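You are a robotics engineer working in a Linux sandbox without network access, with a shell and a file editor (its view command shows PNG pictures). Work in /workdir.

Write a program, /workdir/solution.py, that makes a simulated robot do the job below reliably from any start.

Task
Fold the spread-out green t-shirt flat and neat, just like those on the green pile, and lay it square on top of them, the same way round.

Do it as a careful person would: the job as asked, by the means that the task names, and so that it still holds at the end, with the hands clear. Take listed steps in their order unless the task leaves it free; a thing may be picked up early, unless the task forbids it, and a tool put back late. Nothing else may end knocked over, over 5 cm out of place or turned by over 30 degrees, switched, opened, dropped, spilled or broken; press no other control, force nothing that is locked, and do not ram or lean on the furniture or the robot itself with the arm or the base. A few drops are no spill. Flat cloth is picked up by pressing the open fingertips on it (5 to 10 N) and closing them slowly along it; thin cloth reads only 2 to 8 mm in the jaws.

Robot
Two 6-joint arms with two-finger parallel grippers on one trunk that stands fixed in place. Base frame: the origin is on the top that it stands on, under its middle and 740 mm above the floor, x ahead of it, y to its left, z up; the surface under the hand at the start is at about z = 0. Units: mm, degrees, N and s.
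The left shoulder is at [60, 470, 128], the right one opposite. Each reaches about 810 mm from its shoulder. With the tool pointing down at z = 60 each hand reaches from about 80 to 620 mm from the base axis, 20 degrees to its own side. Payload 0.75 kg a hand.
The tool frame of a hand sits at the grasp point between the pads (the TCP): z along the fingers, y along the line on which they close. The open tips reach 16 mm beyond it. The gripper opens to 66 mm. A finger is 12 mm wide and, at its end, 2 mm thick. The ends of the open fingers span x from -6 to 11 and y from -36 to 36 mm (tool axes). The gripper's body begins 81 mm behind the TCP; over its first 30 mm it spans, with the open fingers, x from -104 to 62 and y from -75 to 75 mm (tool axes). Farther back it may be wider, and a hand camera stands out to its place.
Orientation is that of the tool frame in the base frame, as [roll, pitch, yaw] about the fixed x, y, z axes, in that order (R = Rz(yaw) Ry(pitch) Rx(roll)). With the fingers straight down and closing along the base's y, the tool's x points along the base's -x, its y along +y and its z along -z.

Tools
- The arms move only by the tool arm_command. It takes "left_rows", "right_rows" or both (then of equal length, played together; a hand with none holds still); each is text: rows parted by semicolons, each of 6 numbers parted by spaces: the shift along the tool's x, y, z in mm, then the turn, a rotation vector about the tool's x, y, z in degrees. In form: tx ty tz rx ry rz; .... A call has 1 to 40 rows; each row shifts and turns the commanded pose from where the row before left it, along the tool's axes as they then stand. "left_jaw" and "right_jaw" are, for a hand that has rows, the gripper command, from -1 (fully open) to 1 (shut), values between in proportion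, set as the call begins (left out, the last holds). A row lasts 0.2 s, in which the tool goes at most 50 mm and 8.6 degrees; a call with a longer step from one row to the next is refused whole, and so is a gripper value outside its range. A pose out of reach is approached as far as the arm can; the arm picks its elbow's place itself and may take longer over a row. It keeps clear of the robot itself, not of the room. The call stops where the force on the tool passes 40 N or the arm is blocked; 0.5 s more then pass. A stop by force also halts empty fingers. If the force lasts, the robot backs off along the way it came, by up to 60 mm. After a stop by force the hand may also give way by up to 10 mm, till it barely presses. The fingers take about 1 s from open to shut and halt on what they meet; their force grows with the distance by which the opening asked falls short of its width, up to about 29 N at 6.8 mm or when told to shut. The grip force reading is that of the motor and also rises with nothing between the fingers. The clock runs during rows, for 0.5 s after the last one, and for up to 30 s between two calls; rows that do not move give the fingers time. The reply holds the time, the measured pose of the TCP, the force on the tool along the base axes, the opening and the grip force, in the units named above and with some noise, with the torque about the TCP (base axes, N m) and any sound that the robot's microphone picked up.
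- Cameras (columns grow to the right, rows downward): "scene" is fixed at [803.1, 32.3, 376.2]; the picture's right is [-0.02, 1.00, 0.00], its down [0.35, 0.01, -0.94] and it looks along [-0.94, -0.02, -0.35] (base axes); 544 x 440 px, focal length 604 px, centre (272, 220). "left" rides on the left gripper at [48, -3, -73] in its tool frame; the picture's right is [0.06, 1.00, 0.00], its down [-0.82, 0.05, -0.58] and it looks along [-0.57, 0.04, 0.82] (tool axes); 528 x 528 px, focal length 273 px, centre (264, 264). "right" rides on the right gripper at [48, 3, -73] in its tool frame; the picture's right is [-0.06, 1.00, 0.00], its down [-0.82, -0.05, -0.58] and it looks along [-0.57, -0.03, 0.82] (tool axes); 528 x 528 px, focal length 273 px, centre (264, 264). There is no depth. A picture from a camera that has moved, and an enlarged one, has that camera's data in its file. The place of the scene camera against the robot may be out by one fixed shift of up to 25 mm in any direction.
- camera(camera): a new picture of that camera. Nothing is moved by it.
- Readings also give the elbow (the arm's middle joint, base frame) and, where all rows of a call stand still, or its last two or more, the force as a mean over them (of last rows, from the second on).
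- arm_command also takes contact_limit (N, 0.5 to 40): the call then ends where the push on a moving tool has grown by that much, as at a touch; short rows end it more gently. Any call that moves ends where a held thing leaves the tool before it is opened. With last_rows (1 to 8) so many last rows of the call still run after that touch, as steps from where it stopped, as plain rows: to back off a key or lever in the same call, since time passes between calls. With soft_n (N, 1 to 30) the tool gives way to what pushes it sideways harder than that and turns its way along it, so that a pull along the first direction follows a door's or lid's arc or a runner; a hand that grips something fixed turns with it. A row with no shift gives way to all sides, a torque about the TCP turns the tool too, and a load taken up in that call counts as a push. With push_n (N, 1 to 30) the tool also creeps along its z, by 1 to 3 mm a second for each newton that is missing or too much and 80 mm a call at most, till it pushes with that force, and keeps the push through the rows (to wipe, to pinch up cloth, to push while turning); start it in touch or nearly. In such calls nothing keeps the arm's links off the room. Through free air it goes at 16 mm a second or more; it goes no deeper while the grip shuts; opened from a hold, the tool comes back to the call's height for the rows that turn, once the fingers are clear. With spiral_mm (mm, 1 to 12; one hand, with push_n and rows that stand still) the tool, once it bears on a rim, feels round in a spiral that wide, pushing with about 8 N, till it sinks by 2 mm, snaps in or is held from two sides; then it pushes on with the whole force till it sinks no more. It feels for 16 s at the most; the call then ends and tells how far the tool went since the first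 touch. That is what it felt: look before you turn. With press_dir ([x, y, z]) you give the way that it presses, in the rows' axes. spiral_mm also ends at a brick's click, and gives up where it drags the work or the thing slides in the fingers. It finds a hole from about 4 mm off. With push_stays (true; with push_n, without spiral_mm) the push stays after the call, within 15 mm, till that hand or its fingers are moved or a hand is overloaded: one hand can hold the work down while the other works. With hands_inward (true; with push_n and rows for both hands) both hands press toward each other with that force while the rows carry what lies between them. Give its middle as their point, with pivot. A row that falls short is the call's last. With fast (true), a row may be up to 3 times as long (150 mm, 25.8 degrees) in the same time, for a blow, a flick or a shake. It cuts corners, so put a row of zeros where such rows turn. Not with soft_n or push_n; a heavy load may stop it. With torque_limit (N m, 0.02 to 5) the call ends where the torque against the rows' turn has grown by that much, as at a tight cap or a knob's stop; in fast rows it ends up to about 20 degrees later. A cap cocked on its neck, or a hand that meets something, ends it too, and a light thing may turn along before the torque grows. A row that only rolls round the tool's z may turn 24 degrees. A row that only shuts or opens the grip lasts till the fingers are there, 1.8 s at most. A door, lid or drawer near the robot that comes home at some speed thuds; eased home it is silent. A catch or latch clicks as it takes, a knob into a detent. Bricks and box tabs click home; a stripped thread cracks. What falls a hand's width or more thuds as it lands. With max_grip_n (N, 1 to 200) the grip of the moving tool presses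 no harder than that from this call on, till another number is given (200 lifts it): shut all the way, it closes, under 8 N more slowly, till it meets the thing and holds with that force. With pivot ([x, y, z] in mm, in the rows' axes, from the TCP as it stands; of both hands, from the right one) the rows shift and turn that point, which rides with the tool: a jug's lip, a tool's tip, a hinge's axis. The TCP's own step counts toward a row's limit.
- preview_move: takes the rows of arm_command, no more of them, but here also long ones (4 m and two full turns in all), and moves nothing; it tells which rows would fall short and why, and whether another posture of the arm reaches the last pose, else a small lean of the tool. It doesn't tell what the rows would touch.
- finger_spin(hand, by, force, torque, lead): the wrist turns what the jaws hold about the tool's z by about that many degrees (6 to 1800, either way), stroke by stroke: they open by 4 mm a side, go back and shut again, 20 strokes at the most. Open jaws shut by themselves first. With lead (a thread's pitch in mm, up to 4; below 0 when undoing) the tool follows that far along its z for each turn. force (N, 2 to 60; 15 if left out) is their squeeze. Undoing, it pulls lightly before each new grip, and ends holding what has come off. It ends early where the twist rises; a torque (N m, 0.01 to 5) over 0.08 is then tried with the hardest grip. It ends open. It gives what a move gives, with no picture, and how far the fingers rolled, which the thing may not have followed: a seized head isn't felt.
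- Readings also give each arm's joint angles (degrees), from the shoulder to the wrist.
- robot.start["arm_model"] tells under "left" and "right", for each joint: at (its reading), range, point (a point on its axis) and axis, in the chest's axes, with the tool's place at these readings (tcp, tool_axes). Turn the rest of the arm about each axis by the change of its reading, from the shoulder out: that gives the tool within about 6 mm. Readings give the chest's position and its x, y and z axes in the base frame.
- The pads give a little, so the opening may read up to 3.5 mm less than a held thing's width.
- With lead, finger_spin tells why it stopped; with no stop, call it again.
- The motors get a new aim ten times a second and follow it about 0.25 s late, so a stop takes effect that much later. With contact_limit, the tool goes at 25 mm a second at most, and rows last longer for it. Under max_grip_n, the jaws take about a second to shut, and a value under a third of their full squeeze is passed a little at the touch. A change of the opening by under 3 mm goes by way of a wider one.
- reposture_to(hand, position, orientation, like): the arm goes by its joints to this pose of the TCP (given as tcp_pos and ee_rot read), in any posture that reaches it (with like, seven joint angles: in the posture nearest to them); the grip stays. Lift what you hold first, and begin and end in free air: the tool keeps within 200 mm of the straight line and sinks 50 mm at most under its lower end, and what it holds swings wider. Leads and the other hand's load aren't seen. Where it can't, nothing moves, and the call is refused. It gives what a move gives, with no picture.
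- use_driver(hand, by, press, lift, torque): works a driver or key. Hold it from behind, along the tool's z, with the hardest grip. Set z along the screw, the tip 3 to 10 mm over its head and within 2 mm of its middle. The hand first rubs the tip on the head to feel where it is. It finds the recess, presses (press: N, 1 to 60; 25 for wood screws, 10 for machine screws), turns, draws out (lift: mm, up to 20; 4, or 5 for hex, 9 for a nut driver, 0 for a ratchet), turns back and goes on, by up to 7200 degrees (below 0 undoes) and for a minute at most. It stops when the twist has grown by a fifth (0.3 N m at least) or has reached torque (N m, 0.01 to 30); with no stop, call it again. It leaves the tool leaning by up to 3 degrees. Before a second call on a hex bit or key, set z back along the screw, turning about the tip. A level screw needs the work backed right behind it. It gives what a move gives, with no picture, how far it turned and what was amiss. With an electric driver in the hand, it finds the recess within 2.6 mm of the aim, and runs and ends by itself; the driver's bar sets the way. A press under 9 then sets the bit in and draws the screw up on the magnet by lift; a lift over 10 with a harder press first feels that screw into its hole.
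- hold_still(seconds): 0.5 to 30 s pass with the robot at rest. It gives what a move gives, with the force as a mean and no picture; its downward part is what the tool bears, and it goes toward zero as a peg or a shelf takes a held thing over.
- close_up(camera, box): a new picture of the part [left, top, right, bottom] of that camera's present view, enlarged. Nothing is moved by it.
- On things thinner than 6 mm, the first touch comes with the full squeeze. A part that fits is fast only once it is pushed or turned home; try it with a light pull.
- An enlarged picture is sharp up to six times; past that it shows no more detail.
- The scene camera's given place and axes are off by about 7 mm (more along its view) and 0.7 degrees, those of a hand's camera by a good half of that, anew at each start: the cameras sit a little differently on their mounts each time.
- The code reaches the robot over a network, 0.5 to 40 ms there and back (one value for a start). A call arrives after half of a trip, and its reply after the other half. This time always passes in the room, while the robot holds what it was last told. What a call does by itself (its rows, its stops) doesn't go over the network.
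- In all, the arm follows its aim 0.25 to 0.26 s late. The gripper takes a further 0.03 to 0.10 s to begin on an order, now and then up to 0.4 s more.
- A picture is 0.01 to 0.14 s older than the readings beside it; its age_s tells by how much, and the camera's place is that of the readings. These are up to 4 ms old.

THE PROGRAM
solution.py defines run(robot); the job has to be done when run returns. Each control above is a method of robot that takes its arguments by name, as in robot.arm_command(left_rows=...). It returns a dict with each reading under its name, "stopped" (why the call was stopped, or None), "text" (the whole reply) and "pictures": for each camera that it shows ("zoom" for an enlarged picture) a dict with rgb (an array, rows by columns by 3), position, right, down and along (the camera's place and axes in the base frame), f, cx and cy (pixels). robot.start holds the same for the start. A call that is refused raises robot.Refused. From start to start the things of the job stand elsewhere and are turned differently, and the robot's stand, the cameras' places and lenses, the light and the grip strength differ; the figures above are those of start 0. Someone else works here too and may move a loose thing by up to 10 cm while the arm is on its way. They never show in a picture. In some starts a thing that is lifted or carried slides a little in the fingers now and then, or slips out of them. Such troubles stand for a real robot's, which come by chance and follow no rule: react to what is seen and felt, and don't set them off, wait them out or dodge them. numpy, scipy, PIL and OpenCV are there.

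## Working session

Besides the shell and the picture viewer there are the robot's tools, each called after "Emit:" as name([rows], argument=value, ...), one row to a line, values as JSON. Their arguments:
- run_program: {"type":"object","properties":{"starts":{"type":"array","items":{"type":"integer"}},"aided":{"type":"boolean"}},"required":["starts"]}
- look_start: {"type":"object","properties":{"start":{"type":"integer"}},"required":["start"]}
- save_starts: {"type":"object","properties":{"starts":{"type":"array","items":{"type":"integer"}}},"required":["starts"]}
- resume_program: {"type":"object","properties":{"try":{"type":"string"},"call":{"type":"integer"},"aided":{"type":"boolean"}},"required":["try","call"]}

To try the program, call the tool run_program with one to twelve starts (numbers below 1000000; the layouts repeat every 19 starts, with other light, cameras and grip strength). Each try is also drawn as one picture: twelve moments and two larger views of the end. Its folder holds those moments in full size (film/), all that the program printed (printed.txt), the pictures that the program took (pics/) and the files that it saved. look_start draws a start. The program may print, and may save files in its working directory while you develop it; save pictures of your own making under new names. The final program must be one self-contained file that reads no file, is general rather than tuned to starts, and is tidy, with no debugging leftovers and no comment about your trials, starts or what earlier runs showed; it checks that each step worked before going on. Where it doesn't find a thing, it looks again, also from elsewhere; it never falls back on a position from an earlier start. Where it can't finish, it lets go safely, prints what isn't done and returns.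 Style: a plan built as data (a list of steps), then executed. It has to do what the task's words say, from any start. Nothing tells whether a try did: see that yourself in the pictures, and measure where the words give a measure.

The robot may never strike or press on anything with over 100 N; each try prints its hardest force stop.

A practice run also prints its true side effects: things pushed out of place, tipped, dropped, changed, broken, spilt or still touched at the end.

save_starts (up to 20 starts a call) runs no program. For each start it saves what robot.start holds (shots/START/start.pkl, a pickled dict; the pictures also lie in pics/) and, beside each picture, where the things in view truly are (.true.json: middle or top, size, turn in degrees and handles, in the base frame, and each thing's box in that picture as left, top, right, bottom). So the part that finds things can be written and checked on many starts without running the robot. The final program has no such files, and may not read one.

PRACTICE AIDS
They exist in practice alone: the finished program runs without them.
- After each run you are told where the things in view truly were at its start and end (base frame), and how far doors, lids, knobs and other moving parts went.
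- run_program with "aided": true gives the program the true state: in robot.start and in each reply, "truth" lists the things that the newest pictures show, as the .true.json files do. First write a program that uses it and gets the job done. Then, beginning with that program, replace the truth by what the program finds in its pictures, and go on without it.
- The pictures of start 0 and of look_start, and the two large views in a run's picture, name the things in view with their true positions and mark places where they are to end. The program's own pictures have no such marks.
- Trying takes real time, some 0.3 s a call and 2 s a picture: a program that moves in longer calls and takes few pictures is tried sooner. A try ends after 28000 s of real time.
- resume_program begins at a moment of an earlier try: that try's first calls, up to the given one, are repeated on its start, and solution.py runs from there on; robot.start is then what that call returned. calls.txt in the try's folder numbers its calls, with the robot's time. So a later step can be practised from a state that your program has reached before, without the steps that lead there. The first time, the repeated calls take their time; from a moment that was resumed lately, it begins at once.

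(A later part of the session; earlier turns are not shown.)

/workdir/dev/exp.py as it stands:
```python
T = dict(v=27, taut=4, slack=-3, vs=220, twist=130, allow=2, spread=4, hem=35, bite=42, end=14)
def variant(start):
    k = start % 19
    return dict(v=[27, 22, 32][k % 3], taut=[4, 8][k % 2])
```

```bash
cd /workdir; ls; ls dev; cat dev/build.sh; wc -l dev/*.py; cat dev/core.py
```

```text
dev
pics
runs
shots
solution.py
start0
build.sh
core.py
core_v1.py
devlog.py
dry.py
exp.py
fit1.py
fit2.py
lag.py
lib0.py
looks.py
mont.py
ortho.py
replay.py
steps.py
tops.py
views.pkl
views.py
vis.py
cd /workdir/dev; cat core.py steps.py devlog.py exp.py > ../solution.py
  434 dev/core.py
  476 dev/core_v1.py
   44 dev/devlog.py
   30 dev/dry.py
    4 dev/exp.py
   50 dev/fit1.py
   44 dev/fit2.py
   27 dev/lag.py
   87 dev/lib0.py
   20 dev/looks.py
   12 dev/mont.py
   20 dev/ortho.py
   17 dev/replay.py
  418 dev/steps.py
   10 dev/tops.py
   54 dev/views.py
   16 dev/vis.py
 1763 total
"""Fold the spread-out t-shirt like those on the pile and lay it on top of them."""
from collections import namedtuple

import cv2
import numpy as np
from scipy.optimize import least_squares
from scipy.spatial import cKDTree
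from scipy.spatial.transform import Rotation

HANDS = ("left", "right")
SIDE = {"left": 1.0, "right": -1.0}
UP = np.array([0.0, 0.0, 1.0])
DOWN = np.diag([-1.0, 1.0, -1.0])
TIP = np.array([2.5, 0.0, 16.0])
LENS = np.array([48.0, 0.0, -73.0])
JOINTS = [0, 1, 3, 4, 5, 6]
FULL_OPENING = 66.0
CLOTH_Z = 3.0
SAG = 4.0
WRIST_TO_TIP = 216.0
EASY_REACH = 580.0


class Trouble(Exception):
    """A step did not work."""


# ---------------------------------------------------------------- geometry

def turn(vector):
    """Rotation matrix of a rotation vector given in degrees."""
    return cv2.Rodrigues(np.radians(np.asarray(vector, float)))[0]


def turn_of(matrix):
    return Rotation.from_matrix(matrix).as_rotvec(degrees=True)


def unit(vector):
    return np.asarray(vector, float) / np.linalg.norm(vector)


def heading(vector):
    return np.degrees(np.arctan2(vector[1], vector[0]))


def direction(angle):
    return np.array([np.cos(np.radians(angle)), np.sin(np.radians(angle))])


def at(point, z):
    return np.array([point[0], point[1], z], float)


def tool(yaw, lean=(0.0, 0.0)):
    """Fingers down, the camera facing along yaw, then the tips swung out by the vector lean."""
    return turn([lean[1], -lean[0], 0.0]) @ turn(UP * yaw) @ DOWN


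def blend(a, b, share):
    return a[0] + (b[0] - a[0]) * share, turn(turn_of(b[1] @ a[1].T) * share) @ a[1]


def edge_distance(points, polygon):
    """Signed distance of points from a closed polygon."""
    side = np.roll(polygon, -1, 0) - polygon
    offset = points[:, None] - polygon
    share = np.clip((offset * side).sum(-1) / (side * side).sum(-1), 0, 1)
    offset = offset - share[..., None] * side
    nearest = (offset * offset).sum(-1).argmin(1)
    offset, side = offset[np.arange(len(points)), nearest], side[nearest]
    return np.hypot(*offset.T) * np.sign(side[:, 0] * offset[:, 1] - side[:, 1] * offset[:, 0])


# ---------------------------------------------------------------- arms

class Arm:
    """Kinematics of one arm, with the errors that the calibration finds."""

    ERROR_SPREAD = np.array([0.6, 0.6, 0.6, 2.5, 2.5, 3.0] + [5.0] * 3 + [2.5] * 3 + [0.3] * 3)

    def __init__(self, start, hand):
        model, chest = start["arm_model"][hand], np.array(start["chest position"])
        self.hand = hand
        self.home = np.array(model["at"])[JOINTS]
        self.limits = np.array(model["range"])[JOINTS]
        self.points = np.array(model["point"])[JOINTS] + chest
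        self.axes = np.array([unit(model["axis"][j]) for j in JOINTS])
        self.tcp = np.array(model["tcp"]) + chest
        self.frame = Rotation.from_matrix(np.array(model["tool_axes"]).T).as_matrix()
        self.shoulder = self.points[1]
        self.errors = np.zeros(15)

    def chain(self, joints):
        """The TCP pose as the motors reckon it, and the joints' points and axes."""
        frame, shift, points, axes = np.eye(3), np.zeros(3), [], []
        for point, axis, angle in zip(self.points, self.axes, joints - self.home):
            points.append(frame @ point + shift)
            axes.append(frame @ axis)
            frame = frame @ turn(axis * angle)
            shift = points[-1] - frame @ point
        return frame @ self.tcp + shift, frame @ self.frame, np.array(points), np.array(axes)

    def solve(self, pose, joints):
        """Joint angles near the given ones for a TCP pose, or None if there are none."""
        for _ in range(40):
            place, frame, points, axes = self.chain(joints)
            miss = np.r_[pose[0] - place, 3.5 * turn_of(pose[1] @ frame.T)]
            if np.linalg.norm(miss) < 0.05:
                return joints
            jacobian = np.c_[np.radians(np.cross(axes, place - points)), 3.5 * axes].T
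            step = np.linalg.solve(jacobian.T @ jacobian + 0.01 * np.eye(6), jacobian.T @ miss)
            joints = joints + step * min(1.0, 20.0 / np.abs(step).max())
        return None

    def tip(self, joints):
        """True pose of the fingertips at these joint readings."""
        place, frame = self.chain(joints + self.errors[:6])[:2]
        return place + self.errors[6:9] + frame @ TIP, frame

    def joints_for(self, tip, near, margin=3.0):
        """Joint readings that truly put the fingertips at a pose, or None if out of reach."""
        joints = self.solve((tip[0] - tip[1] @ TIP - self.errors[6:9], tip[1]), near + self.errors[:6])
        if joints is None:
            return None
        joints = joints - self.errors[:6]
        inside = (joints > self.limits[:, 0] + margin) & (joints < self.limits[:, 1] - margin)
        return joints if inside.all() else None


class Hands:
    """Moves the fingertips along true paths in the base frame."""

    def __init__(self, robot):
        self.robot = robot
        self.reading = robot.start
        self.arms = {hand: Arm(robot.start, hand) for hand in HANDS}
        self.aim = {hand: self.unsagged(hand) for hand in HANDS}

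    def unsagged(self, hand):
        """What the arm was last told, judged from where it rests: it sags a little below that."""
        joints = self.joints(hand)
        place, frame = self.arms[hand].chain(joints)[:2]
        if np.linalg.norm(turn_of(frame @ DOWN.T)) < 2.0:
            frame = DOWN
        found = self.arms[hand].solve((place + SAG * UP, frame), joints)
        return joints if found is None else found

    def joints(self, hand):
        frame = Rotation.from_euler("xyz", self.reading[hand + "_ee_rot"], degrees=True).as_matrix()
        coarse = np.array(self.reading[hand + "_joint angles"])[JOINTS]
        fine = self.arms[hand].solve((np.array(self.reading[hand + "_tcp_pos"]), frame), coarse)
        return fine if fine is not None and np.abs(fine - coarse).max() < 1 else coarse

    def tip(self, hand):
        return self.arms[hand].tip(self.joints(hand))

    def aimed_tip(self, hand):
        return self.arms[hand].tip(self.aim[hand])

    def settle_aim(self, hand):
        """A push leaves the aim shifted along the tool by as much as the tool has crept."""
        place, frame = self.aimed_tip(hand)
        crept = (self.tip(hand)[0] - place) @ frame[:, 2]
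        joints = self.arms[hand].joints_for((place + crept * frame[:, 2], frame), self.aim[hand], 0.0)
        self.aim[hand] = self.joints(hand) if joints is None else joints

    def play(self, tracks, **options):
        """Runs tracks of joint angles, one for each hand and all of one length."""
        count = len(next(iter(tracks.values())))
        for first in range(0, count, 40):
            rows = {}
            for hand, track in tracks.items():
                part = [self.aim[hand]] + list(track[first:first + 40])
                poses = [self.arms[hand].chain(joints)[:2] for joints in part]
                steps = [np.r_[a[1].T @ (b[0] - a[0]), turn_of(a[1].T @ b[1])] for a, b in zip(poses, poses[1:])]
                rows[hand + "_rows"] = ";".join(" ".join(f"{v:.3f}" for v in step) for step in steps)
                self.aim[hand] = part[-1]
            self.reading = self.robot.arm_command(**rows, **options)
            if self.reading["stopped"] or any("out of reach" in key for key in self.reading):
                for hand in tracks:
                    self.aim[hand] = self.joints(hand)
                raise Trouble(f"a move was cut short ({self.reading['stopped'] or 'out of reach'})")

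    def follow(self, paths, speed=150.0, **options):
        """Leads the fingertips through lists of poses, in step with each other."""
        tracks = {hand: [] for hand in paths}
        before = {hand: self.aimed_tip(hand) for hand in paths}
        for poses in zip(*paths.values()):
            after = dict(zip(paths, poses))
            rows = max(max(np.linalg.norm(after[h][0] - before[h][0]) / (0.2 * speed),
                           np.linalg.norm(turn_of(after[h][1] @ before[h][1].T)) / 8.0) for h in paths)
            rows = max(1, int(np.ceil(rows - 0.01)))
            for hand, track in tracks.items():
                for row in range(1, rows + 1):
                    pose = blend(before[hand], after[hand], row / rows)
                    joints = self.arms[hand].joints_for(pose, track[-1] if track else self.aim[hand])
                    if joints is None:
                        raise Trouble(f"the {hand} hand cannot reach {pose[0].round()}")
                    track.append(joints)
            before = after
        self.play(tracks, **options)

    def posture(self, hand, pose):
        """Joint angles for a pose with the elbow up and the wrist bent down, or None."""
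        arm = self.arms[hand]
        swing = -SIDE[hand] * heading(pose[0] - arm.shoulder)
        roll = (swing + SIDE[hand] * heading(-pose[1][:, 0]) + 180) % 360 - 180
        for guess in (roll, roll - 360 * np.sign(roll)):
            joints = arm.joints_for(pose, np.array([swing, 0.0, 90.0, 0.0, 80.0, guess]))
            if joints is not None and joints[4] > 5:
                return joints
        return None

    def travel(self, poses, **options):
        """Takes empty hands to poses by their joints, through free air."""
        goals = {hand: self.posture(hand, pose) for hand, pose in poses.items()}
        for hand, goal in goals.items():
            if goal is None:
                raise Trouble(f"the {hand} hand cannot reach {poses[hand][0].round()}")
        for count in range(1, 120):
            tracks = {hand: np.linspace(self.aim[hand], goal, count + 1) for hand, goal in goals.items()}
            if all(self.is_gentle(hand, track) for hand, track in tracks.items()):
                break
        self.play({hand: track[1:] for hand, track in tracks.items()}, **options)

    def is_gentle(self, hand, track):
        if np.abs(track[1] - track[0]).max() > 12:
            return False
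        poses = [self.arms[hand].chain(joints)[:2] for joints in track]
        return all(np.linalg.norm(b[0] - a[0]) < 48 and np.linalg.norm(turn_of(a[1].T @ b[1])) < 8.4
                   for a, b in zip(poses, poses[1:]))

    def stay(self, hands, rows=1, **options):
        self.play({hand: [self.aim[hand]] * rows for hand in hands}, **options)


def jaws(hands, opening):
    return {hand + "_jaw": 1.0 - 2.0 * opening / FULL_OPENING for hand in hands}


# ---------------------------------------------------------------- pictures

FINGER_IN_PICTURE = np.array([[0, 215], [182, 186], [203, 240], [135, 450], [120, 528], [0, 528]]) / 528.0


class View:
    """A picture of a hand camera, sorted into cloth, background and what the robot hides."""

    def __init__(self, hands, hand):
        picture = hands.robot.camera(camera=hand)["pictures"][hand]
        self.arm, self.joints = hands.arms[hand], hands.joints(hand)
        self.rgb, self.focal = picture["rgb"], picture["f"]
        self.middle = np.array([picture["cx"], picture["cy"]])
        place, frame = self.arm.chain(self.joints)[:2]
        axes = Rotation.from_matrix(np.c_[picture["right"], picture["down"], picture["along"]]).as_matrix()
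        self.mount = frame.T @ (picture["position"] - place), frame.T @ axes
        red, green, blue = cv2.split(cv2.GaussianBlur(self.rgb.astype(np.float32), (0, 0), 0.8))
        self.cloth = ((green - red) > 0.11 * (green + red + 20)) & (green > blue)
        self.print = self.enclosed() & (red > 0.62 * green) & (red > 0.8 * np.median(np.r_[green[self.cloth], 255]))
        self.hidden = np.zeros(self.cloth.shape, np.uint8)
        for finger in (FINGER_IN_PICTURE, FINGER_IN_PICTURE * [-1, 1] + [1, 0]):
            cv2.fillPoly(self.hidden, [np.int32(finger * self.cloth.shape[::-1])], 1)
        other = HANDS[hand == "left"]
        self.hide_arm(hands.arms[other], hands.joints(other))

    def outlines(self):
        lines = cv2.findContours(self.cloth.astype(np.uint8), cv2.RETR_EXTERNAL, cv2.CHAIN_APPROX_NONE)[0]
        return [line[:, 0] for line in lines if cv2.contourArea(line) > 600]

    def enclosed(self):
        """All that lies well within the outlines of the cloth."""
        filled = cv2.fillPoly(np.zeros(self.cloth.shape, np.uint8), self.outlines(), 1)
        return cv2.erode(filled, np.ones((9, 9), np.uint8)) > 0

    def hide_points(self, points):
        pixels, depth = self.project(points)
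        if (depth > 20).sum() > 2:
            cv2.fillConvexPoly(self.hidden, cv2.convexHull(np.int32(np.clip(pixels[depth > 20], -9e3, 9e3))), 1)

    def hide_arm(self, arm, joints):
        place, frame, points = arm.chain(joints + arm.errors[:6])[:3]
        balls = [(p, 60.0) for p in np.linspace(points[2], points[4], 8)]
        balls += [(place + frame @ [x, y, z], radius) for x, y, z, radius in
                  [(0, 0, -160, 70), (0, 40, -95, 60), (0, -40, -95, 60), (-70, 0, -115, 65), (50, 0, -80, 45),
                   (0, 30, -45, 40), (0, -30, -45, 40), (0, 30, -5, 30), (0, -30, -5, 30)]]
        for centre, radius in balls:
            pixel, depth = self.project(centre)
            if depth > radius and np.abs(pixel).max() < 2000:
                cv2.circle(self.hidden, tuple(int(v) for v in pixel), int(1.2 * self.focal * radius / depth), 1, -1)

    def camera(self, errors=None):
        errors = self.arm.errors if errors is None else errors
        place, frame = self.arm.chain(self.joints + errors[:6])[:2]
        return place + errors[6:9] + frame @ (self.mount[0] + errors[9:12]), frame @ turn(errors[12:]) @ self.mount[1]

    def project(self, points):
        place, axes = self.camera()
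        local = (points - place) @ axes
        return self.middle + self.focal * local[..., :2] / np.maximum(local[..., 2:], 1.0), local[..., 2]

    def on_plane(self, pixels, z, errors=None):
        place, axes = self.camera(errors)
        rays = np.c_[(pixels - self.middle) / self.focal, np.ones(len(pixels))] @ axes.T
        return place[:2] + rays[:, :2] * ((z - place[2]) / np.minimum(rays[:, 2:], -1e-3))

    def sample(self, image, points, outside=0):
        pixels, depth = self.project(points)
        pixels[depth < 20] = -9
        pixels = np.clip(pixels - 0.5, -9, 9999).astype(np.float32)
        return cv2.remap(np.float32(image), pixels[..., 0], pixels[..., 1], cv2.INTER_LINEAR, borderValue=outside)

    def edge_pixels(self):
        """Pixels on the outer edge of the cloth that nothing hides."""
        pixels = np.vstack(self.outlines() + [np.zeros((0, 2), int)])
        blocked = cv2.dilate(self.hidden, np.ones((5, 5), np.uint8), borderValue=1)
        return pixels[blocked[pixels[:, 1], pixels[:, 0]] == 0] + 0.5


class TopView:
    """Several views merged on a level plane; rows run along x and columns along y."""

    CORNER = np.array([-80.0, -500.0])
    SIZE = np.array([780.0, 1300.0])

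    def __init__(self, views, z=CLOTH_Z, cell=2.0, agreement=0.5):
        self.cell = cell
        cells = np.stack(np.indices((self.SIZE / cell).astype(int)), -1)
        points = np.dstack([self.place(cells), np.full(cells.shape[:2], z)])
        votes, weight = 0.0, 0.0
        for view in views:
            offset = points - view.camera()[0]
            sharpness = (offset[..., 2] ** 2 / (offset * offset).sum(-1)) ** 3
            share = (view.sample(view.hidden, points, 1) == 0) * sharpness
            votes = votes + share * view.sample(view.cloth, points)
            weight = weight + share
        self.seen = weight > 0.004
        self.cloth = self.seen & (votes > agreement * weight)

    def place(self, cells):
        return self.CORNER + np.asarray(cells) * self.cell

    def cells(self, places):
        return (np.asarray(places) - self.CORNER) / self.cell

    def erase(self, polygon, margin):
        """Takes away the cloth within a polygon and a margin round it."""
        corners, mask = [np.int32(self.cells(polygon)[:, ::-1].round())], self.cloth.astype(np.uint8)
        self.cloth = cv2.polylines(cv2.fillPoly(mask, corners, 0), corners, True, 0, int(2 * margin / self.cell)) > 0

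    def patches(self, least_area=8000.0):
        """Outlines of the pieces of cloth, the largest first."""
        mask = cv2.morphologyEx(self.cloth.astype(np.uint8), cv2.MORPH_OPEN, np.ones((3, 3), np.uint8))
        lines = cv2.findContours(mask, cv2.RETR_EXTERNAL, cv2.CHAIN_APPROX_NONE)[0]
        lines = sorted(lines, key=cv2.contourArea, reverse=True)
        return [self.place(line[:, 0, ::-1]) for line in lines if cv2.contourArea(line) * self.cell ** 2 > least_area]


# ---------------------------------------------------------------- the shirt

class Frame:
    """A place and heading on the table: u runs along the heading, v to its left."""

    def __init__(self, origin, angle):
        self.origin, self.angle = np.array(origin, float), angle
        self.axes = np.array([direction(angle), direction(angle + 90)])

    def world(self, local):
        return self.origin + np.asarray(local, float) @ self.axes

    def local(self, world):
        return (np.asarray(world)[..., :2] - self.origin) @ self.axes.T


# Half the outline of a common t-shirt in units of its length, from the hem's middle round to the neck's.
TEE = np.array([[0, 0], [0, 0.37], [0.59, 0.37], [0.55, 0.46], [0.76, 0.57], [0.85, 0.42], [0.90, 0.33],
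                [0.975, 0.145], [1.0, 0.12], [0.975, 0.075], [0.965, 0]])
HEM_CORNER, ARMPIT, CUFF_LOW, CUFF_TOP, SHOULDER, NECK_PEAK = 1, 2, 3, 4, 6, 8


def whole(half):
    return np.vstack([half, half[-2:0:-1] * [1, -1]])


def find_tee(views, halves):
    """The frame and half outline, out of those offered, that best cover the cloth."""
    top = TopView(views, cell=10.0)
    evidence = np.float32(np.where(top.cloth, 1.0, -1.0) * top.seen)
    best = (-np.inf, None, None)
    for half in halves:
        centre = np.array([half[:, 0].max() / 2, 0.0])
        for angle in range(-180, 180, 6):
            corners = Frame((0, 0), angle).world(whole(half) - centre) / top.cell + 40
            stencil = cv2.fillPoly(np.zeros((81, 81), np.float32), [np.int32(corners[:, ::-1] * 16)], 1.0, shift=4)
            _, score, _, cell = cv2.minMaxLoc(cv2.filter2D(evidence, -1, stencil, borderType=cv2.BORDER_CONSTANT))
            score /= stencil.sum() ** 0.5
            if score > best[0]:
                best = score, Frame(top.place(cell[::-1]) - centre[0] * direction(angle), angle), half
    return best[1:]


def calibrate(arms, views):
    """Fits the errors of both arms together with the spread shirt's frame and outline."""
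    frame, guess = find_tee(views, [TEE * length for length in (380, 415, 450, 490, 530)])
    edges = []
    for view in views:
        pixels = view.edge_pixels()
        pixels = pixels[np.abs(edge_distance(frame.local(view.on_plane(pixels, CLOTH_Z)), whole(guess))) < 70]
        edges.append(pixels[::max(1, len(pixels) // 70)])

    def unpack(x):
        errors = dict(zip(HANDS, x[:30].reshape(2, 15) * Arm.ERROR_SPREAD))
        half = guess * (1 + 0.05 * x[33]) + 5.0 * x[34:].reshape(-1, 2) * (guess != 0)
        return errors, Frame(frame.origin + 30 * x[30:32], frame.angle + 5 * x[32]), half

    def misses(x):
        errors, shirt, half = unpack(x)
        points = [view.on_plane(pixels, CLOTH_Z, errors[view.arm.hand]) for view, pixels in zip(views, edges)]
        return edge_distance(shirt.local(np.vstack(points)), whole(half))

    x = np.zeros(34 + guess.size)
    for spread in (20.0, 8.0, 3.0, 1.5):
        def cost(x):
            miss = misses(x) / spread
            return np.r_[0.6 * np.sign(miss) * np.sqrt(np.log1p(miss * miss)), x]
        x = least_squares(cost, x, method="lm", max_nfev=10 * len(x), xtol=1e-3, ftol=1e-3).x
    errors, shirt, half = unpack(x)
    for hand in HANDS:
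        arms[hand].errors = errors[hand]
    fits = [np.median(np.abs(part)) if len(part) else np.inf
            for part in np.split(misses(x), np.cumsum([len(pixels) for pixels in edges])[:-1])]
    return shirt, half, np.array(fits)
```

```bash
cd /workdir; cat dev/steps.py
```

```text
def fit_outline(points, polygon, frame, turning=True):
    """The frame near the given one in which the points lie best on the polygon."""
    def moved(x):
        return Frame(frame.origin + x[:2], frame.angle + 0.3 * x[2] * turning)

    def misses(x):
        return np.r_[edge_distance(moved(x - 100).local(points), polygon), 0.01 * (x - 100)]

    x = np.full(3, 100.0)
    for spread in (25.0, 5.0):
        x = least_squares(misses, x, loss="cauchy", f_scale=spread).x
    return moved(x - 100)


def extreme(points, way):
    return points[np.argmax(points @ np.asarray(way, float))]


def edge_at(points, through, way):
    """The last of the outline's points on the line that runs through a point in a way."""
    way = unit(way)
    near = points[np.abs((points - through) @ [-way[1], way[0]]) < 2.5]
    if not len(near):
        raise Trouble("the cloth does not lie where it should")
    return extreme(near, way)


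# ---------------------------------------------------------------- looking

# Fingertip place, yaw and lean of the left hand for looking; the right hand mirrors them.
SURVEY = [((200, 350, 170), -140, (25, -30)),
          ((460, 320, 210), -120, (15, 0)),
          ((450, 330, 190), -90, (-20, -40)),
          ((190, 210, 180), -90, (35, 10)),
          ((190, 340, 190), -20, (-30, -25)),
          ((190, 340, 380), -10, (0, -25))]
OVERVIEW = [((400, 300, 390), -170, (10, -25)), ((190, 340, 380), -10, (0, -25))]


def look_pose(hand, place, yaw, lean):
    side = SIDE[hand]
    return np.array(place) * [1, side, 1], tool(side * yaw, np.array(lean) * [1, side])


def look_from(hands, stations):
    views = []
    for station in stations:
        hands.travel({hand: look_pose(hand, *station) for hand in HANDS}, **jaws(HANDS, FULL_OPENING))
        views += [View(hands, hand) for hand in HANDS]
    return views


def look_down_on(hands, hand, place, offsets=((0, -110), (0, 110))):
    """Views straight down from both sides of a place."""
    views = []
    for offset in offsets:
        yaw = -90.0 * np.sign(offset[1])
        pose = at(place + offset, 370), tool(yaw, -35 * direction(yaw))
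        if hands.posture(hand, pose) is not None:
            hands.travel({hand: pose}, **jaws([hand], FULL_OPENING))
            views.append(View(hands, hand))
    if len(views) < 2:
        raise Trouble("the pile is out of reach")
    return views


def find_print(views, near):
    """The height at which the views agree on the print of a shirt, and the print's points."""
    grid = near + (np.stack(np.indices((160, 160)), -1) - 80) * 1.5
    masks = [cv2.GaussianBlur(np.float32(view.print), (0, 0), 1.0) for view in views]

    def agreed(z):
        points = np.dstack([grid, np.full(grid.shape[:2], z)])
        return np.prod([view.sample(mask, points) for view, mask in zip(views, masks)], 0) ** (1 / len(views))

    height = max(np.arange(16.0, 150.0), key=lambda z: agreed(z).sum())
    points = grid[agreed(height) > 0.4]
    if len(points) < 80:
        raise Trouble("no folded shirt shows its print there")
    return height, points


class Pile:
    """The top of the pile: u runs from its middle toward the fold, away from the collar."""

    def __init__(self, views, near):
        self.top, self.print = find_print(views, near)
        mark = self.print.mean(0)
        patches = TopView(views, self.top - 8, 1.5, agreement=0.9).patches()
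        patches = [line for line in patches if cv2.pointPolygonTest(np.float32(line), tuple(mark), False) > 0]
        if not patches:
            raise Trouble("the pile's outline is not clear")
        middle, _, angle = cv2.minAreaRect(np.float32(patches[0]))
        angle = max(angle + np.arange(-360, 360, 90), key=lambda a: direction(a) @ (mark - middle))
        self.frame = Frame(middle, (angle + 180) % 360 - 180)
        self.length, self.width = np.ptp(self.frame.local(patches[0]), axis=0)
        if not (150 < self.length < 300 and 130 < self.width < 260):
            raise Trouble("what was taken for the pile is not the size of a folded shirt")

    def box(self, margin):
        corners = np.array([[1, 1], [1, -1], [-1, -1], [-1, 1]]) * (np.array([self.length, self.width]) / 2 + margin)
        return np.array([at(corner, z) for corner in self.frame.world(corners) for z in (0, self.top)])


# ---------------------------------------------------------------- handling cloth

# A pinch across the cloth's edge: the inner finger lands a bite inside it, the outer one on the table.
Grip = namedtuple("Grip", "edge inward yaw opening bite lean z", defaults=(0.0, CLOTH_Z))
PRESS = 7.0
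EMPTY = 0.7


def reaching(hands, hand, place, yaw, lean=(0.0, 0.0), level=False):
    """The tool pose at a place, leaning out no more than the arm needs to reach it.

    With level, the lean keeps both fingertips at one height."""
    shoulder = hands.arms[hand].shoulder
    outward = unit((place - shoulder)[:2])
    if level:
        outward = direction(yaw) * np.sign(direction(yaw) @ outward)
    for extra in np.arange(0.0, 80.0, 0.5):
        frame = tool(yaw, np.asarray(lean) + extra * outward)
        if np.linalg.norm(place - WRIST_TO_TIP * frame[:, 2] - shoulder) < EASY_REACH:
            return np.asarray(place, float), frame
    raise Trouble(f"the {hand} hand cannot reach {np.round(place)}")


def move(hands, *stages, **options):
    """Leads the hands through stages, each of which gives a pose for every moving hand."""
    hands.follow({hand: [stage[hand] for stage in stages] for hand in stages[0]}, **options)


def grip_pose(hands, hand, grip, height):
    place = at(grip.edge + grip.inward * (grip.bite - grip.opening / 2), grip.z + height)
    return reaching(hands, hand, place, grip.yaw, grip.lean * direction(grip.yaw), level=height < 40)


def sighted(view, grip, outline):
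    """The grip moved onto the edge that a close view shows, if the cloth still lies as it did."""
    points = view.on_plane(view.edge_pixels(), grip.z)
    points = points[np.linalg.norm(points - grip.edge, axis=1) < 130]
    across = (points - grip.edge) @ grip.inward
    beside = (points - grip.edge) @ [-grip.inward[1], grip.inward[0]]
    close = across[(np.abs(beside) < 6) & (np.abs(across) < 20)]
    miss = np.percentile(cKDTree(outline).query(points)[0], 75) if len(close) else np.inf
    note(None, f"sighted {view.arm.hand} n {len(points)} miss {miss:.1f} shift {np.median(close) if len(close) else 99:.1f}")
    if miss > 14:
        raise Trouble("the shirt has been moved")
    return grip._replace(edge=grip.edge + np.median(close) * grip.inward)


def pinch(hands, grips, outline):
    """Pinches the cloth's edge at the grips; gives the points of the cloth that the fingertips hold."""
    hands.travel({hand: grip_pose(hands, hand, grip, 70) for hand, grip in grips.items()}, **jaws(grips, FULL_OPENING))
    grips = {hand: sighted(View(hands, hand), grip, outline) for hand, grip in grips.items()}
    above = {hand: grip_pose(hands, hand, grip, 26) for hand, grip in grips.items()}
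    openings = {key: value for hand, grip in grips.items() for key, value in jaws([hand], grip.opening).items()}
    move(hands, above, speed=100.0, **openings)
    close = {}
    for hand, grip in grips.items():
        place, frame = grip_pose(hands, hand, grip, 9)
        shortfall = np.clip(above[hand][0] - hands.tip(hand)[0], -10, [10, 10, 4])
        close[hand] = place + shortfall - 8 * frame[:, 2] * [1, 1, 0], frame
    move(hands, close, speed=60.0)
    note(hands, "hover")
    for _ in range(5):
        hands.stay(grips, 6, push_n=PRESS)
        note(hands, "pressed")
        if all(hands.reading[hand + "_contact_force"][2] > PRESS for hand in grips):
            break
    held = {hand: hands.tip(hand)[0][:2] + grip.inward * grip.opening / 2 for hand, grip in grips.items()}
    hands.stay(grips, 2, push_n=PRESS, **jaws(grips, 0))
    note(hands, "shut")
    for hand in grips:
        hands.settle_aim(hand)
    check_held(hands, grips)
    return held


def check_held(hands, holding):
    for hand in holding:
        if hands.reading[hand + "_width"] < EMPTY:
            raise Trouble(f"the {hand} hand holds no cloth")


def carry(hands, *stages, **options):
    move(hands, *stages, **options)
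    check_held(hands, stages[0])


def let_go(hands, holding, opening, away):
    """Opens the jaws a little, draws them off the cloth's edge and lifts them."""
    hands.stay(holding, 1, **jaws(holding, opening))
    stages = [{}, {}]
    for hand in holding:
        place, frame = hands.aimed_tip(hand)
        lean = np.degrees(np.arccos(min(1.0, -frame[2, 2]))) * frame[:2, 2] / max(np.hypot(*frame[:2, 2]), 1e-6)
        yaw = heading(-(turn([-lean[1], lean[0], 0.0]) @ frame)[:, 0])
        for stage, height in zip(stages, (22, 80)):
            stage[hand] = reaching(hands, hand, place + at(away, height), yaw, lean)
    move(hands, *stages)


# Share of the way and of the height along which an edge is laid over.
ARC = [(0.06, 0.25), (0.28, 0.75), (0.5, 1.0), (0.72, 0.8), (0.94, 0.3), (1.0, 0.0)]
Lay = namedtuple("Lay", "end height yaw lean", defaults=((0.0, 0.0),))


def fold_over(hands, grips, lays, low):
    """Takes the pinched edge over in an arc to where it is to lie and lets it go."""
    starts = {hand: hands.tip(hand)[0][:2] for hand in grips}

    def pose(hand, share, lift):
        grip, lay = grips[hand], lays[hand]
        place = at(starts[hand] + share * (lay.end - starts[hand]), CLOTH_Z + low * share + lift * lay.height)
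        lean = (1 - share) * grip.lean * direction(grip.yaw) + share * np.asarray(lay.lean)
        return reaching(hands, hand, place, grip.yaw + share * (lay.yaw - grip.yaw), lean)

    stages = [{hand: pose(hand, *point) for hand in grips} for point in ARC]
    carry(hands, *stages[:2], speed=110.0)
    carry(hands, *stages[2:], speed=110.0)
    note(hands, "down")
    let_go(hands, grips, 24, 8 * unit(sum(lays[hand].end - starts[hand] for hand in grips)))


# ---------------------------------------------------------------- the job

NECK_X = 52.0
PILE_GAP = 70.0
FAR_REACH = 700.0


class Job:
    """What is known of the shirt and the pile.

    Once the shirt lies face down, its frame has the origin at the collar and u running to the hem."""

    def __init__(self, hands):
        self.hands = hands
        self.frame = self.half = self.outline = self.pile = None

    @property
    def length(self):
        return self.half[NECK_PEAK, 0]

    @property
    def face_down_outline(self):
        return whole(self.half) * [-1, 1] + [self.length, 0]

    def points(self):
        return self.frame.local(self.outline)

    def way(self, angle):
        return direction(self.frame.angle + angle)

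    def look(self, name, z=CLOTH_Z):
        """Finds the outline of the shirt on the table."""
        views = look_from(self.hands, OVERVIEW[:1])
        for view in views:
            view.hide_points(self.pile.box(10))
        patches = TopView(views, z, 1.5, agreement=0.7).patches()
        note(self.hands, "LOOK " + name)
        if not patches:
            raise Trouble("the shirt is not to be seen")
        self.outline = patches[0]

    def find_pile(self, near):
        self.pile = Pile(look_down_on(self.hands, "left", near), near)
        note(None, f"pile {self.pile.frame.origin} {self.pile.frame.angle:.1f} {self.pile.length:.0f} {self.pile.width:.0f} {self.pile.top}")


def survey(job):
    views = look_from(job.hands, SURVEY)
    job.frame, job.half, fits = calibrate(job.hands.arms, views)
    note(job.hands, f"fits {fits}")
    if np.sort(fits)[-2] > 3.0:
        raise Trouble("the views of the shirt do not agree")
    corners = job.frame.world(whole(job.half))
    job.outline = np.vstack([np.linspace(a, b, 200) for a, b in zip(corners, np.roll(corners, -1, 0))])
    top = TopView(views, 30.0, 4.0, agreement=0.7)
    top.erase(corners, 30.0)
    patches = top.patches()
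    if not patches:
        raise Trouble("the pile is not to be seen")
    job.find_pile(np.array(cv2.minAreaRect(np.float32(patches[0]))[0]))


def turn_over(job):
    """Hangs the shirt from its shoulders and lays it face down with the collar toward the robot."""
    hands, shirt = job.hands, job.frame
    top_edge = job.half[CUFF_TOP:NECK_PEAK][::-1]
    v = job.half[HEM_CORNER, 1] + T['v']
    u = np.interp(v, top_edge[:, 1], top_edge[:, 0])
    grips = {hand: Grip(shirt.world([u, SIDE[hand] * v]), job.way(180 + SIDE[hand] * 12),
                        shirt.angle - SIDE[hand] * 78, 40, 27) for hand in HANDS}
    held = pinch(hands, grips, job.outline)
    span = np.linalg.norm(held["left"] - held["right"]) / 2
    middle = min(0.0, job.pile.box(0)[:, 1].min() - PILE_GAP - job.half[HEM_CORNER, 1])
    start = (held["left"] + held["right"]) / 2
    end = NECK_X + job.length - u

    def stage(x, z, lean, share=1.0, taut=T['taut']):
        line = Frame((x, start[1] + share * (middle - start[1])), (1 - share) * shirt.angle)
        return {hand: reaching(hands, hand, at(line.world([0, SIDE[hand] * (span + taut)]), z),
                               line.angle - SIDE[hand] * 90, (lean, 0)) for hand in HANDS}

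    carry(hands, stage(start[0] + 10, 50, 0, 0.0, 0.0))
    carry(hands, stage(start[0], 200, 25, 0.4), stage(start[0] + 20, 330, 50), stage(end + u + 30, u + 25, 72))
    note(hands, "up")
    carry(hands, stage(end + u / 2 + 50, u / 2 + 20, 45), stage(end + 60, 50, 25), stage(end + 5, 30, 25))
    move(hands, stage(end, 12, 25, taut=T['slack']), speed=80.0)
    let_go(hands, HANDS, 30, (-8, 0))
    job.frame = Frame((NECK_X, middle), 0.0)
    job.look("flipped")
    find_face_down(job)


def find_face_down(job, folded=()):
    """Sets the frame on the parts of the face-down shirt that are not folded yet."""
    points = job.outline[::3]
    for hand in folded:
        points = points[SIDE[hand] * job.frame.local(points)[:, 1] < job.pile.width / 2 - 25]
    body = fit_outline(points, job.face_down_outline, job.frame)
    local = body.local(points)
    collar = fit_outline(points[(local[:, 0] < 90) & (np.abs(local[:, 1]) < 150)], job.face_down_outline, body, False)
    job.frame = Frame(collar.origin, heading(body.world([job.length - 60, 0]) - collar.origin))
    miss = np.abs(edge_distance(local, job.face_down_outline))
    note(None, f"face down {job.frame.origin} {job.frame.angle:.1f} body {body.origin} size {np.ptp(job.points(), axis=0)} miss {np.percentile(miss, [50, 80, 95])}")


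def fold_side(job, hand):
    """Folds a side with its sleeve onto the back: the near hand takes the hem, the other one the sleeve."""
    hands, frame, points = job.hands, job.frame, job.points()
    side, other = SIDE[hand], HANDS[hand == "left"]
    line = job.pile.width / 2
    hem = edge_at(points, extreme(points, (1, side)) - [18, 0], (0, side))
    for v in np.arange(min(T['vs'], (side * points[:, 1]).max() - 25), line, -3.0):
        sleeve = edge_at(points, (0, side * v), (-1, 0))
        if np.linalg.norm(frame.world(sleeve) - hands.arms[other].shoulder[:2]) < FAR_REACH:
            break
    grips = {hand: Grip(frame.world(hem), job.way(-side * 90), frame.angle, 36, 23),
             other: Grip(frame.world(sleeve), job.way(-side * 18), frame.angle + side * 72, 38, 25)}
    held = {key: frame.local(point) for key, point in pinch(hands, grips, job.outline).items()}
    lays = {}
    for key, pull, twist in ((hand, 0, 0), (other, -5, T['twist'])):
        u, v = held[key] * [1, side]
        lays[key] = Lay(frame.world([u + pull, side * (2 * line + T['allow'] - v)]), v - line + 5, grips[key].yaw - side * twist)
    fold_over(hands, grips, lays, 16)
    job.look("side0" if hand == "left" else "side1", 6.0)
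    if hand == "left":
        find_face_down(job, [hand])
    points = job.points()
    note(None, f"edges {[[round(s * edge_at(points, (u, 0), (0, s))[1]) for u in range(40, 425, 40)] for s in (1, -1)]}")


def fold_hem(job):
    """Folds the lower half up onto the back."""
    hands, frame, points = job.hands, job.frame, job.points()
    corners = {hand: extreme(points, (1, SIDE[hand])) for hand in HANDS}
    edges = {hand: edge_at(points, corner - [0, SIDE[hand] * 15], (1, 0)) for hand, corner in corners.items()}
    gap = edges["left"][1] - edges["right"][1]
    lean = 26 + 0.35 * max(0.0, 154 - gap)
    grips = {hand: Grip(frame.world(edges[hand]), job.way(180 + SIDE[hand] * 25), frame.angle - SIDE[hand] * 65,
                        42, 27, lean, 6.0) for hand in HANDS}
    held = {hand: frame.local(point) for hand, point in pinch(hands, grips, job.outline).items()}
    span = max((held["left"][1] - held["right"][1]) / 2 + T['spread'], 70)
    strip = points[points[:, 0] < job.pile.length]
    middle = np.mean([edge_at(strip, (u, 0), (0, side))[1] for u in (60, 100, 140, 180) for side in (1, -1)])
    u = 2 * job.pile.length + T['hem'] - np.mean([point[0] for point in held.values()])
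    lays = {hand: Lay(frame.world([u, middle + SIDE[hand] * span]), 200, grips[hand].yaw, (25, -SIDE[hand] * lean))
            for hand in HANDS}
    fold_over(hands, grips, lays, 26)
    job.look("bundle", 12.0)
    points = job.points()
    note(None, f"bundle u {points[:, 0].min():.0f} {points[:, 0].max():.0f} edges {[[round(s * edge_at(points, (u, 0), (0, s))[1]) for u in range(40, 205, 20)] for s in (1, -1)]}")


def lay_on_pile(job):
    """Hangs the folded shirt from the middle of its fold, turns it round and draws it onto the pile."""
    hands, frame, points, hand = job.hands, job.frame, job.points(), "left"
    job.find_pile(job.pile.frame.origin)
    pile = job.pile
    length = points[:, 0].max()
    middle = np.mean([edge_at(points, (length - back, 0), (0, side))[1] for back in (30, 60, 90, 120) for side in (1, -1)])
    grip = Grip(frame.world(edge_at(points, (0, middle), (1, 0))), job.way(180), frame.angle - 90, 60, T['bite'], 0.0, 12.0)
    pinch(hands, {hand: grip}, job.outline)
    start = frame.local(hands.tip(hand)[0])
    yaw = pile.frame.angle + 90

    def over_table(back, z):
        return {hand: reaching(hands, hand, at(frame.world(start - [back, 0]), z), grip.yaw)}

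    def over_pile(u, z, lean=0.0, v=0.0, yaw=yaw):
        return {hand: reaching(hands, hand, at(pile.frame.world([u, v]), pile.top + z), yaw, -lean * pile.frame.axes[0])}

    carry(hands, over_table(15, 60), over_table(80, 170), over_table(90, 270))
    near = -pile.length / 2
    end = length / 2 - T['end']
    carry(hands, over_pile(near + 10, length + 30, v=-200, yaw=yaw - 60), over_pile(near - 20, length + 40), speed=100.0)
    hands.stay([hand], 5)
    move(hands, over_pile(near - 20, length - 70), speed=80.0)
    carry(hands, over_pile(near + 45, 68, 20), over_pile(0, 33, 35), over_pile(end - 15, 26, 35), speed=100.0)
    short = np.array([end, 0]) - pile.frame.local(hands.tip(hand)[0]) - [15, 0]
    carry(hands, over_pile(end + short[0], 20, 30, short[1]), speed=60.0)
    note(hands, "laid")
    let_go(hands, [hand], 44, 22 * pile.frame.axes[0])
    views = look_down_on(hands, hand, pile.frame.origin)
    note(hands, "LOOK end")
    height, points = find_print(views, pile.frame.origin)
    note(None, f"END height {height - pile.top} print shift {pile.frame.local(points).mean(0) - pile.frame.local(pile.print).mean(0)}")


PLAN = [("find the shirt and the pile", survey),
        ("turn the shirt face down", turn_over),
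        ("fold the left side in", lambda job: fold_side(job, "left")),
        ("fold the right side in", lambda job: fold_side(job, "right")),
        ("fold the hem up", fold_hem),
        ("lay the shirt on the pile", lay_on_pile)]
```

```bash
cd /workdir; cat dev/devlog.py dev/exp.py dev/dry.py dev/replay.py dev/ortho.py dev/looks.py dev/mont.py; ls runs
```

```text
import os, time, pickle, traceback
np.set_printoptions(linewidth=200, suppress=True, precision=1)
START = int(os.getcwd().split('start')[-1].split('_')[0]) if 'start' in os.getcwd() else -1
RESUME = None
SPY = None
class Spy:
    def __init__(s, robot):
        s.r = robot; s.start = robot.start; s.Refused = robot.Refused; s.log = []; s.hands = None; s.n = 0; s.t0 = time.time(); s.old = []
        if RESUME:
            L = pickle.load(open(f'/workdir/runs/{RESUME[0]}/log.pkl', 'rb')); s.start = L['start']; s.old = L['log'][:RESUME[1]]
            global START; START = int(RESUME[0].split('start')[1].split('_')[0])
    def __getattr__(s, name):
        def call(**kw):
            if s.n < len(s.old):
                assert s.old[s.n][0] == name, (s.n, name, s.old[s.n][0])
                if s.old[s.n][1] != kw: print('replay differs at', s.n + 1)
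                r = s.old[s.n][2]
            else: r = getattr(s.r, name)(**kw)
            s.n += 1
            s.log.append((name, kw, dict(r), {h: q.copy() for h, q in s.hands.aim.items()} if s.hands else None))
            return r
        return call
    def save(s, **extra):
        pickle.dump(dict(start=dict(s.start), log=s.log, **extra), open('log.pkl', 'wb'))
def note(hands, text):
    line = f"[{SPY.n}] {text} "
    if hands:
        r = hands.reading; line += f"t={r['t']} real={time.time()-SPY.t0:.0f}"
        for h in HANDS:
            if hands.tip(h)[0][2] < 300 or 'up' in text: line += f" | {h[0]} {hands.tip(h)[0]} aim {hands.aimed_tip(h)[0]} Fz {r[h+'_contact_force'][2]} w {r[h+'_width']}"
    with open('notes.txt', 'a') as f: f.write(' '.join(line.split()).replace('[ ', '[') + ' \n')
def scene(hands, name):
    rgb = hands.robot.camera(camera='scene')['pictures']['scene']['rgb']; cv2.imwrite(name + '.png', rgb[..., ::-1])
def run(robot):
    global SPY
    SPY = Spy(robot); hands = SPY.hands = Hands(SPY); job = Job(hands)
    T.update(variant(START)); note(None, f'T {variant(START)}')
    try:
        for name, step in PLAN: step(job)
    except Trouble as e: print('TROUBLE', name, e); note(hands, f'TROUBLE {e}')
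    except Exception: print(traceback.format_exc()[-400:])
    finally: SPY.save(errors={h: hands.arms[h].errors for h in HANDS})
T = dict(v=27, taut=4, slack=-3, vs=220, twist=130, allow=2, spread=4, hem=35, bite=42, end=14)
def variant(start):
    k = start % 19
    return dict(v=[27, 22, 32][k % 3], taut=[4, 8][k % 2])
"""Kinematic dry run with an ideal arm and drawn pictures is too much; replays recorded pictures instead."""
import sys,os,pickle,numpy as np,tempfile,inspect
src=open('/workdir/solution.py').read()
def dry(start,logdir):
    d=tempfile.mkdtemp(suffix=f'_start{start}'); os.chdir(d); G={}; exec(src,G)
    L=pickle.load(open(f'/workdir/runs/{logdir}/log.pkl','rb'))
    cams=[x for x in L['log'] if x[0]=='camera' and x[1]['camera']!='scene']
    class R:
        Refused=RuntimeError; start=L['start']; n=0; t=0
        def __getattr__(s,name):
            def call(**kw):
                s.n+=1
                if s.n<=18: s.last=L['log'][s.n-1][2] if name=='arm_command' else s.last if s.n>1 else None; return L['log'][s.n-1][2]
                H=[f.frame.f_locals[k] for f in inspect.stack() for k in ('self','hands') if type(f.frame.f_locals.get(k)).__name__=='Hands'][0]
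                if name=='camera': 
                    if kw['camera']=='scene': return L['start']
                    h=kw['camera']; c=[x[2] for x in cams[-4:] if x[1]==kw]
                    return min(c,key=lambda r:np.linalg.norm(np.array(r['pictures'][h]['position'])-H.tip(h)[0]))
                r=dict(s.last)
                for h in ('left','right'):
                    if h+'_rows' in kw:
                        rows=np.array([[float(v) for v in x.split()] for x in kw[h+'_rows'].split(';')])
                        assert np.linalg.norm(rows[:,:3],axis=1).max()<50 and np.linalg.norm(rows[:,3:],axis=1).max()<8.6,rows
                    p,Rm=H.arms[h].chain(H.aim[h])[:2]; r[h+'_tcp_pos']=list(p); r[h+'_ee_rot']=G['Rotation'].from_matrix(Rm).as_euler('xyz',degrees=True)
                    r[h+'_joint angles']=np.insert(H.aim[h],2,0)
                r['t']=round(r['t']+0.5+0.2*len(rows),1); r['text']=''; s.last=r; return r
            return call
    G['run'](R()); print(start,d,open('notes.txt').read().strip().split('\n')[-1][:60])
for a in sys.argv[2:]:
    dry(int(a),sys.argv[1])
"""Loads a logged run and gives Hands/Views from it."""
import pickle,numpy as np,cv2
G={}
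exec(open('/workdir/dev/core.py').read(),G)
globals().update({k:v for k,v in G.items() if not k.startswith('__')})
np.set_printoptions(linewidth=200, suppress=True, precision=1)
def load(run):
    L=pickle.load(open(f'/workdir/runs/{run}/log.pkl','rb'))
    class R: start=L['start']
    r=R(); H=Hands(r); views=[]
    for i,(name,kw,rep,aim) in enumerate(L['log']):
        if name=='camera':
            if kw['camera']=='scene': continue
            r.camera=lambda camera,rep=rep: rep
            v=View(H,kw['camera']); v.n=i+1; views.append(v)
        elif 'left_joint angles' in rep: H.reading=rep
    return H,views,L
"""ortho.py OUT COLS run:call:z[:x0,x1,y0,y1] ... : one view (the first at or after that call) laid on a plane."""
import sys; sys.path.insert(0,'/workdir/dev')
from replay import *
import os
def cached(run):
    H,V,L=load(run); f=f'/workdir/runs/{run}/cal.pkl'
    if not os.path.exists(f):
        calibrate(H.arms,V[:12]); pickle.dump({h:H.arms[h].errors for h in HANDS},open(f,'wb'))
    for h,e in pickle.load(open(f,'rb')).items(): H.arms[h].errors=e
    return H,V,L
def ortho(v,z,box,cell):
    x0,x1,y0,y1=box; X,Y=np.meshgrid(np.arange(x1,x0,-cell),np.arange(y1,y0,-cell),indexing='ij')
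    return v.sample(v.rgb,np.dstack([X,Y,np.full(X.shape,float(z))]))
def sheet(ims,cols,out):
    h=max(i.shape[0] for i in ims); w=max(i.shape[1] for i in ims)
    W=np.zeros((h*((len(ims)+cols-1)//cols),w*cols,3),np.uint8)
    for k,i in enumerate(ims): W[k//cols*h:k//cols*h+i.shape[0],k%cols*w:k%cols*w+i.shape[1]]=i
    cv2.imwrite(out,W[...,::-1])
def label(im,t):
    im=np.ascontiguousarray(im); cv2.putText(im,t,(3,12),0,0.4,(255,255,0),1); return im
"""looks.py OUT run... : one row for each run with a picture of each look."""
import sys; sys.path.insert(0,'/workdir/dev')
from ortho import *
import re
out=sys.argv[1]; names=sys.argv[2].split(','); rows=[]
BOX={'flipped':(3,(30,560,-290,290),2.0),'stretched':(3,(30,560,-290,290),2.0),'side0':(8,(30,560,-290,200),2.0),'side1':(8,(30,530,-140,140),1.5),'bundle':(18,(30,340,-140,140),1.1),'end':(85,(230,520,375,645),0.9)}
for run in sys.argv[3:]:
    H,V,L=cached(run); notes=open(f'/workdir/runs/{run}/notes.txt').read(); ims=[]
    for name in names:
        if name=='hang':
            f=f'/workdir/runs/{run}/hang.png'
            ims.append(cv2.resize(cv2.imread(f)[:330,100:430,::-1],(290,290)) if os.path.exists(f) else np.zeros((10,290,3),np.uint8)); continue
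        m=re.findall(r'\[(\d+)\][^\n]*LOOK '+name.rstrip('2')+' ',notes); z,box,cell=BOX[name.rstrip('2')]
        if not m: ims.append(np.zeros((10,int(np.ceil((box[3]-box[2])/cell)),3),np.uint8)); continue
        vs=[v for v in V if v.n<=int(m[-1])]
        if name=='end2': im=cv2.resize(vs[-1].rgb[150:400,140:390],(300,300))
        else: im=ortho(vs[-2],z,box,cell)
        ims.append(label(im,run[4:]+' '+name))
    h=max(i.shape[0] for i in ims); rows.append(np.hstack([np.pad(i,((0,h-i.shape[0]),(0,0),(0,0))) for i in ims]))
w=rows[0].shape[1]; sheet(rows,max(1,1700//w) if len(rows)>1 else 1,f'/workdir/pics/{out}.png'); print('ok')
import sys,glob
from PIL import Image, ImageDraw
def mont(files,out,cols=3,size=528):
    rows=(len(files)+cols-1)//cols
    W=Image.new('RGB',(cols*size,rows*size))
    for i,f in enumerate(files):
        im=Image.open(f).convert('RGB'); im.thumbnail((size,size)) if max(im.size)>size else None
        ImageDraw.Draw(im).text((4,4),'/'.join(f.split('/')[-3:]),fill=(255,255,0))
        W.paste(im,((i%cols)*size,(i//cols)*size))
    W.save(out)
if __name__=='__main__':
    mont(sys.argv[4:],sys.argv[1],int(sys.argv[2]),int(sys.argv[3]))
002_start4
003_start0
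004_start0
005_start4
006_start0
006_start1
006_start2
006_start5
007_start0
007_start1
007_start11
007_start14
007_start16
007_start18
007_start2
007_start3
007_start4
007_start5
007_start7
007_start9
009_start1
009_start22
009_start23
009_start4
009_start61
009_start80
010_start23
010_start4
010_start42
010_start61
010_start80
010_start99
011_start118
011_start137
011_start156
011_start175
011_start23
011_start4
011_start42
011_start61
011_start80
011_start99
```

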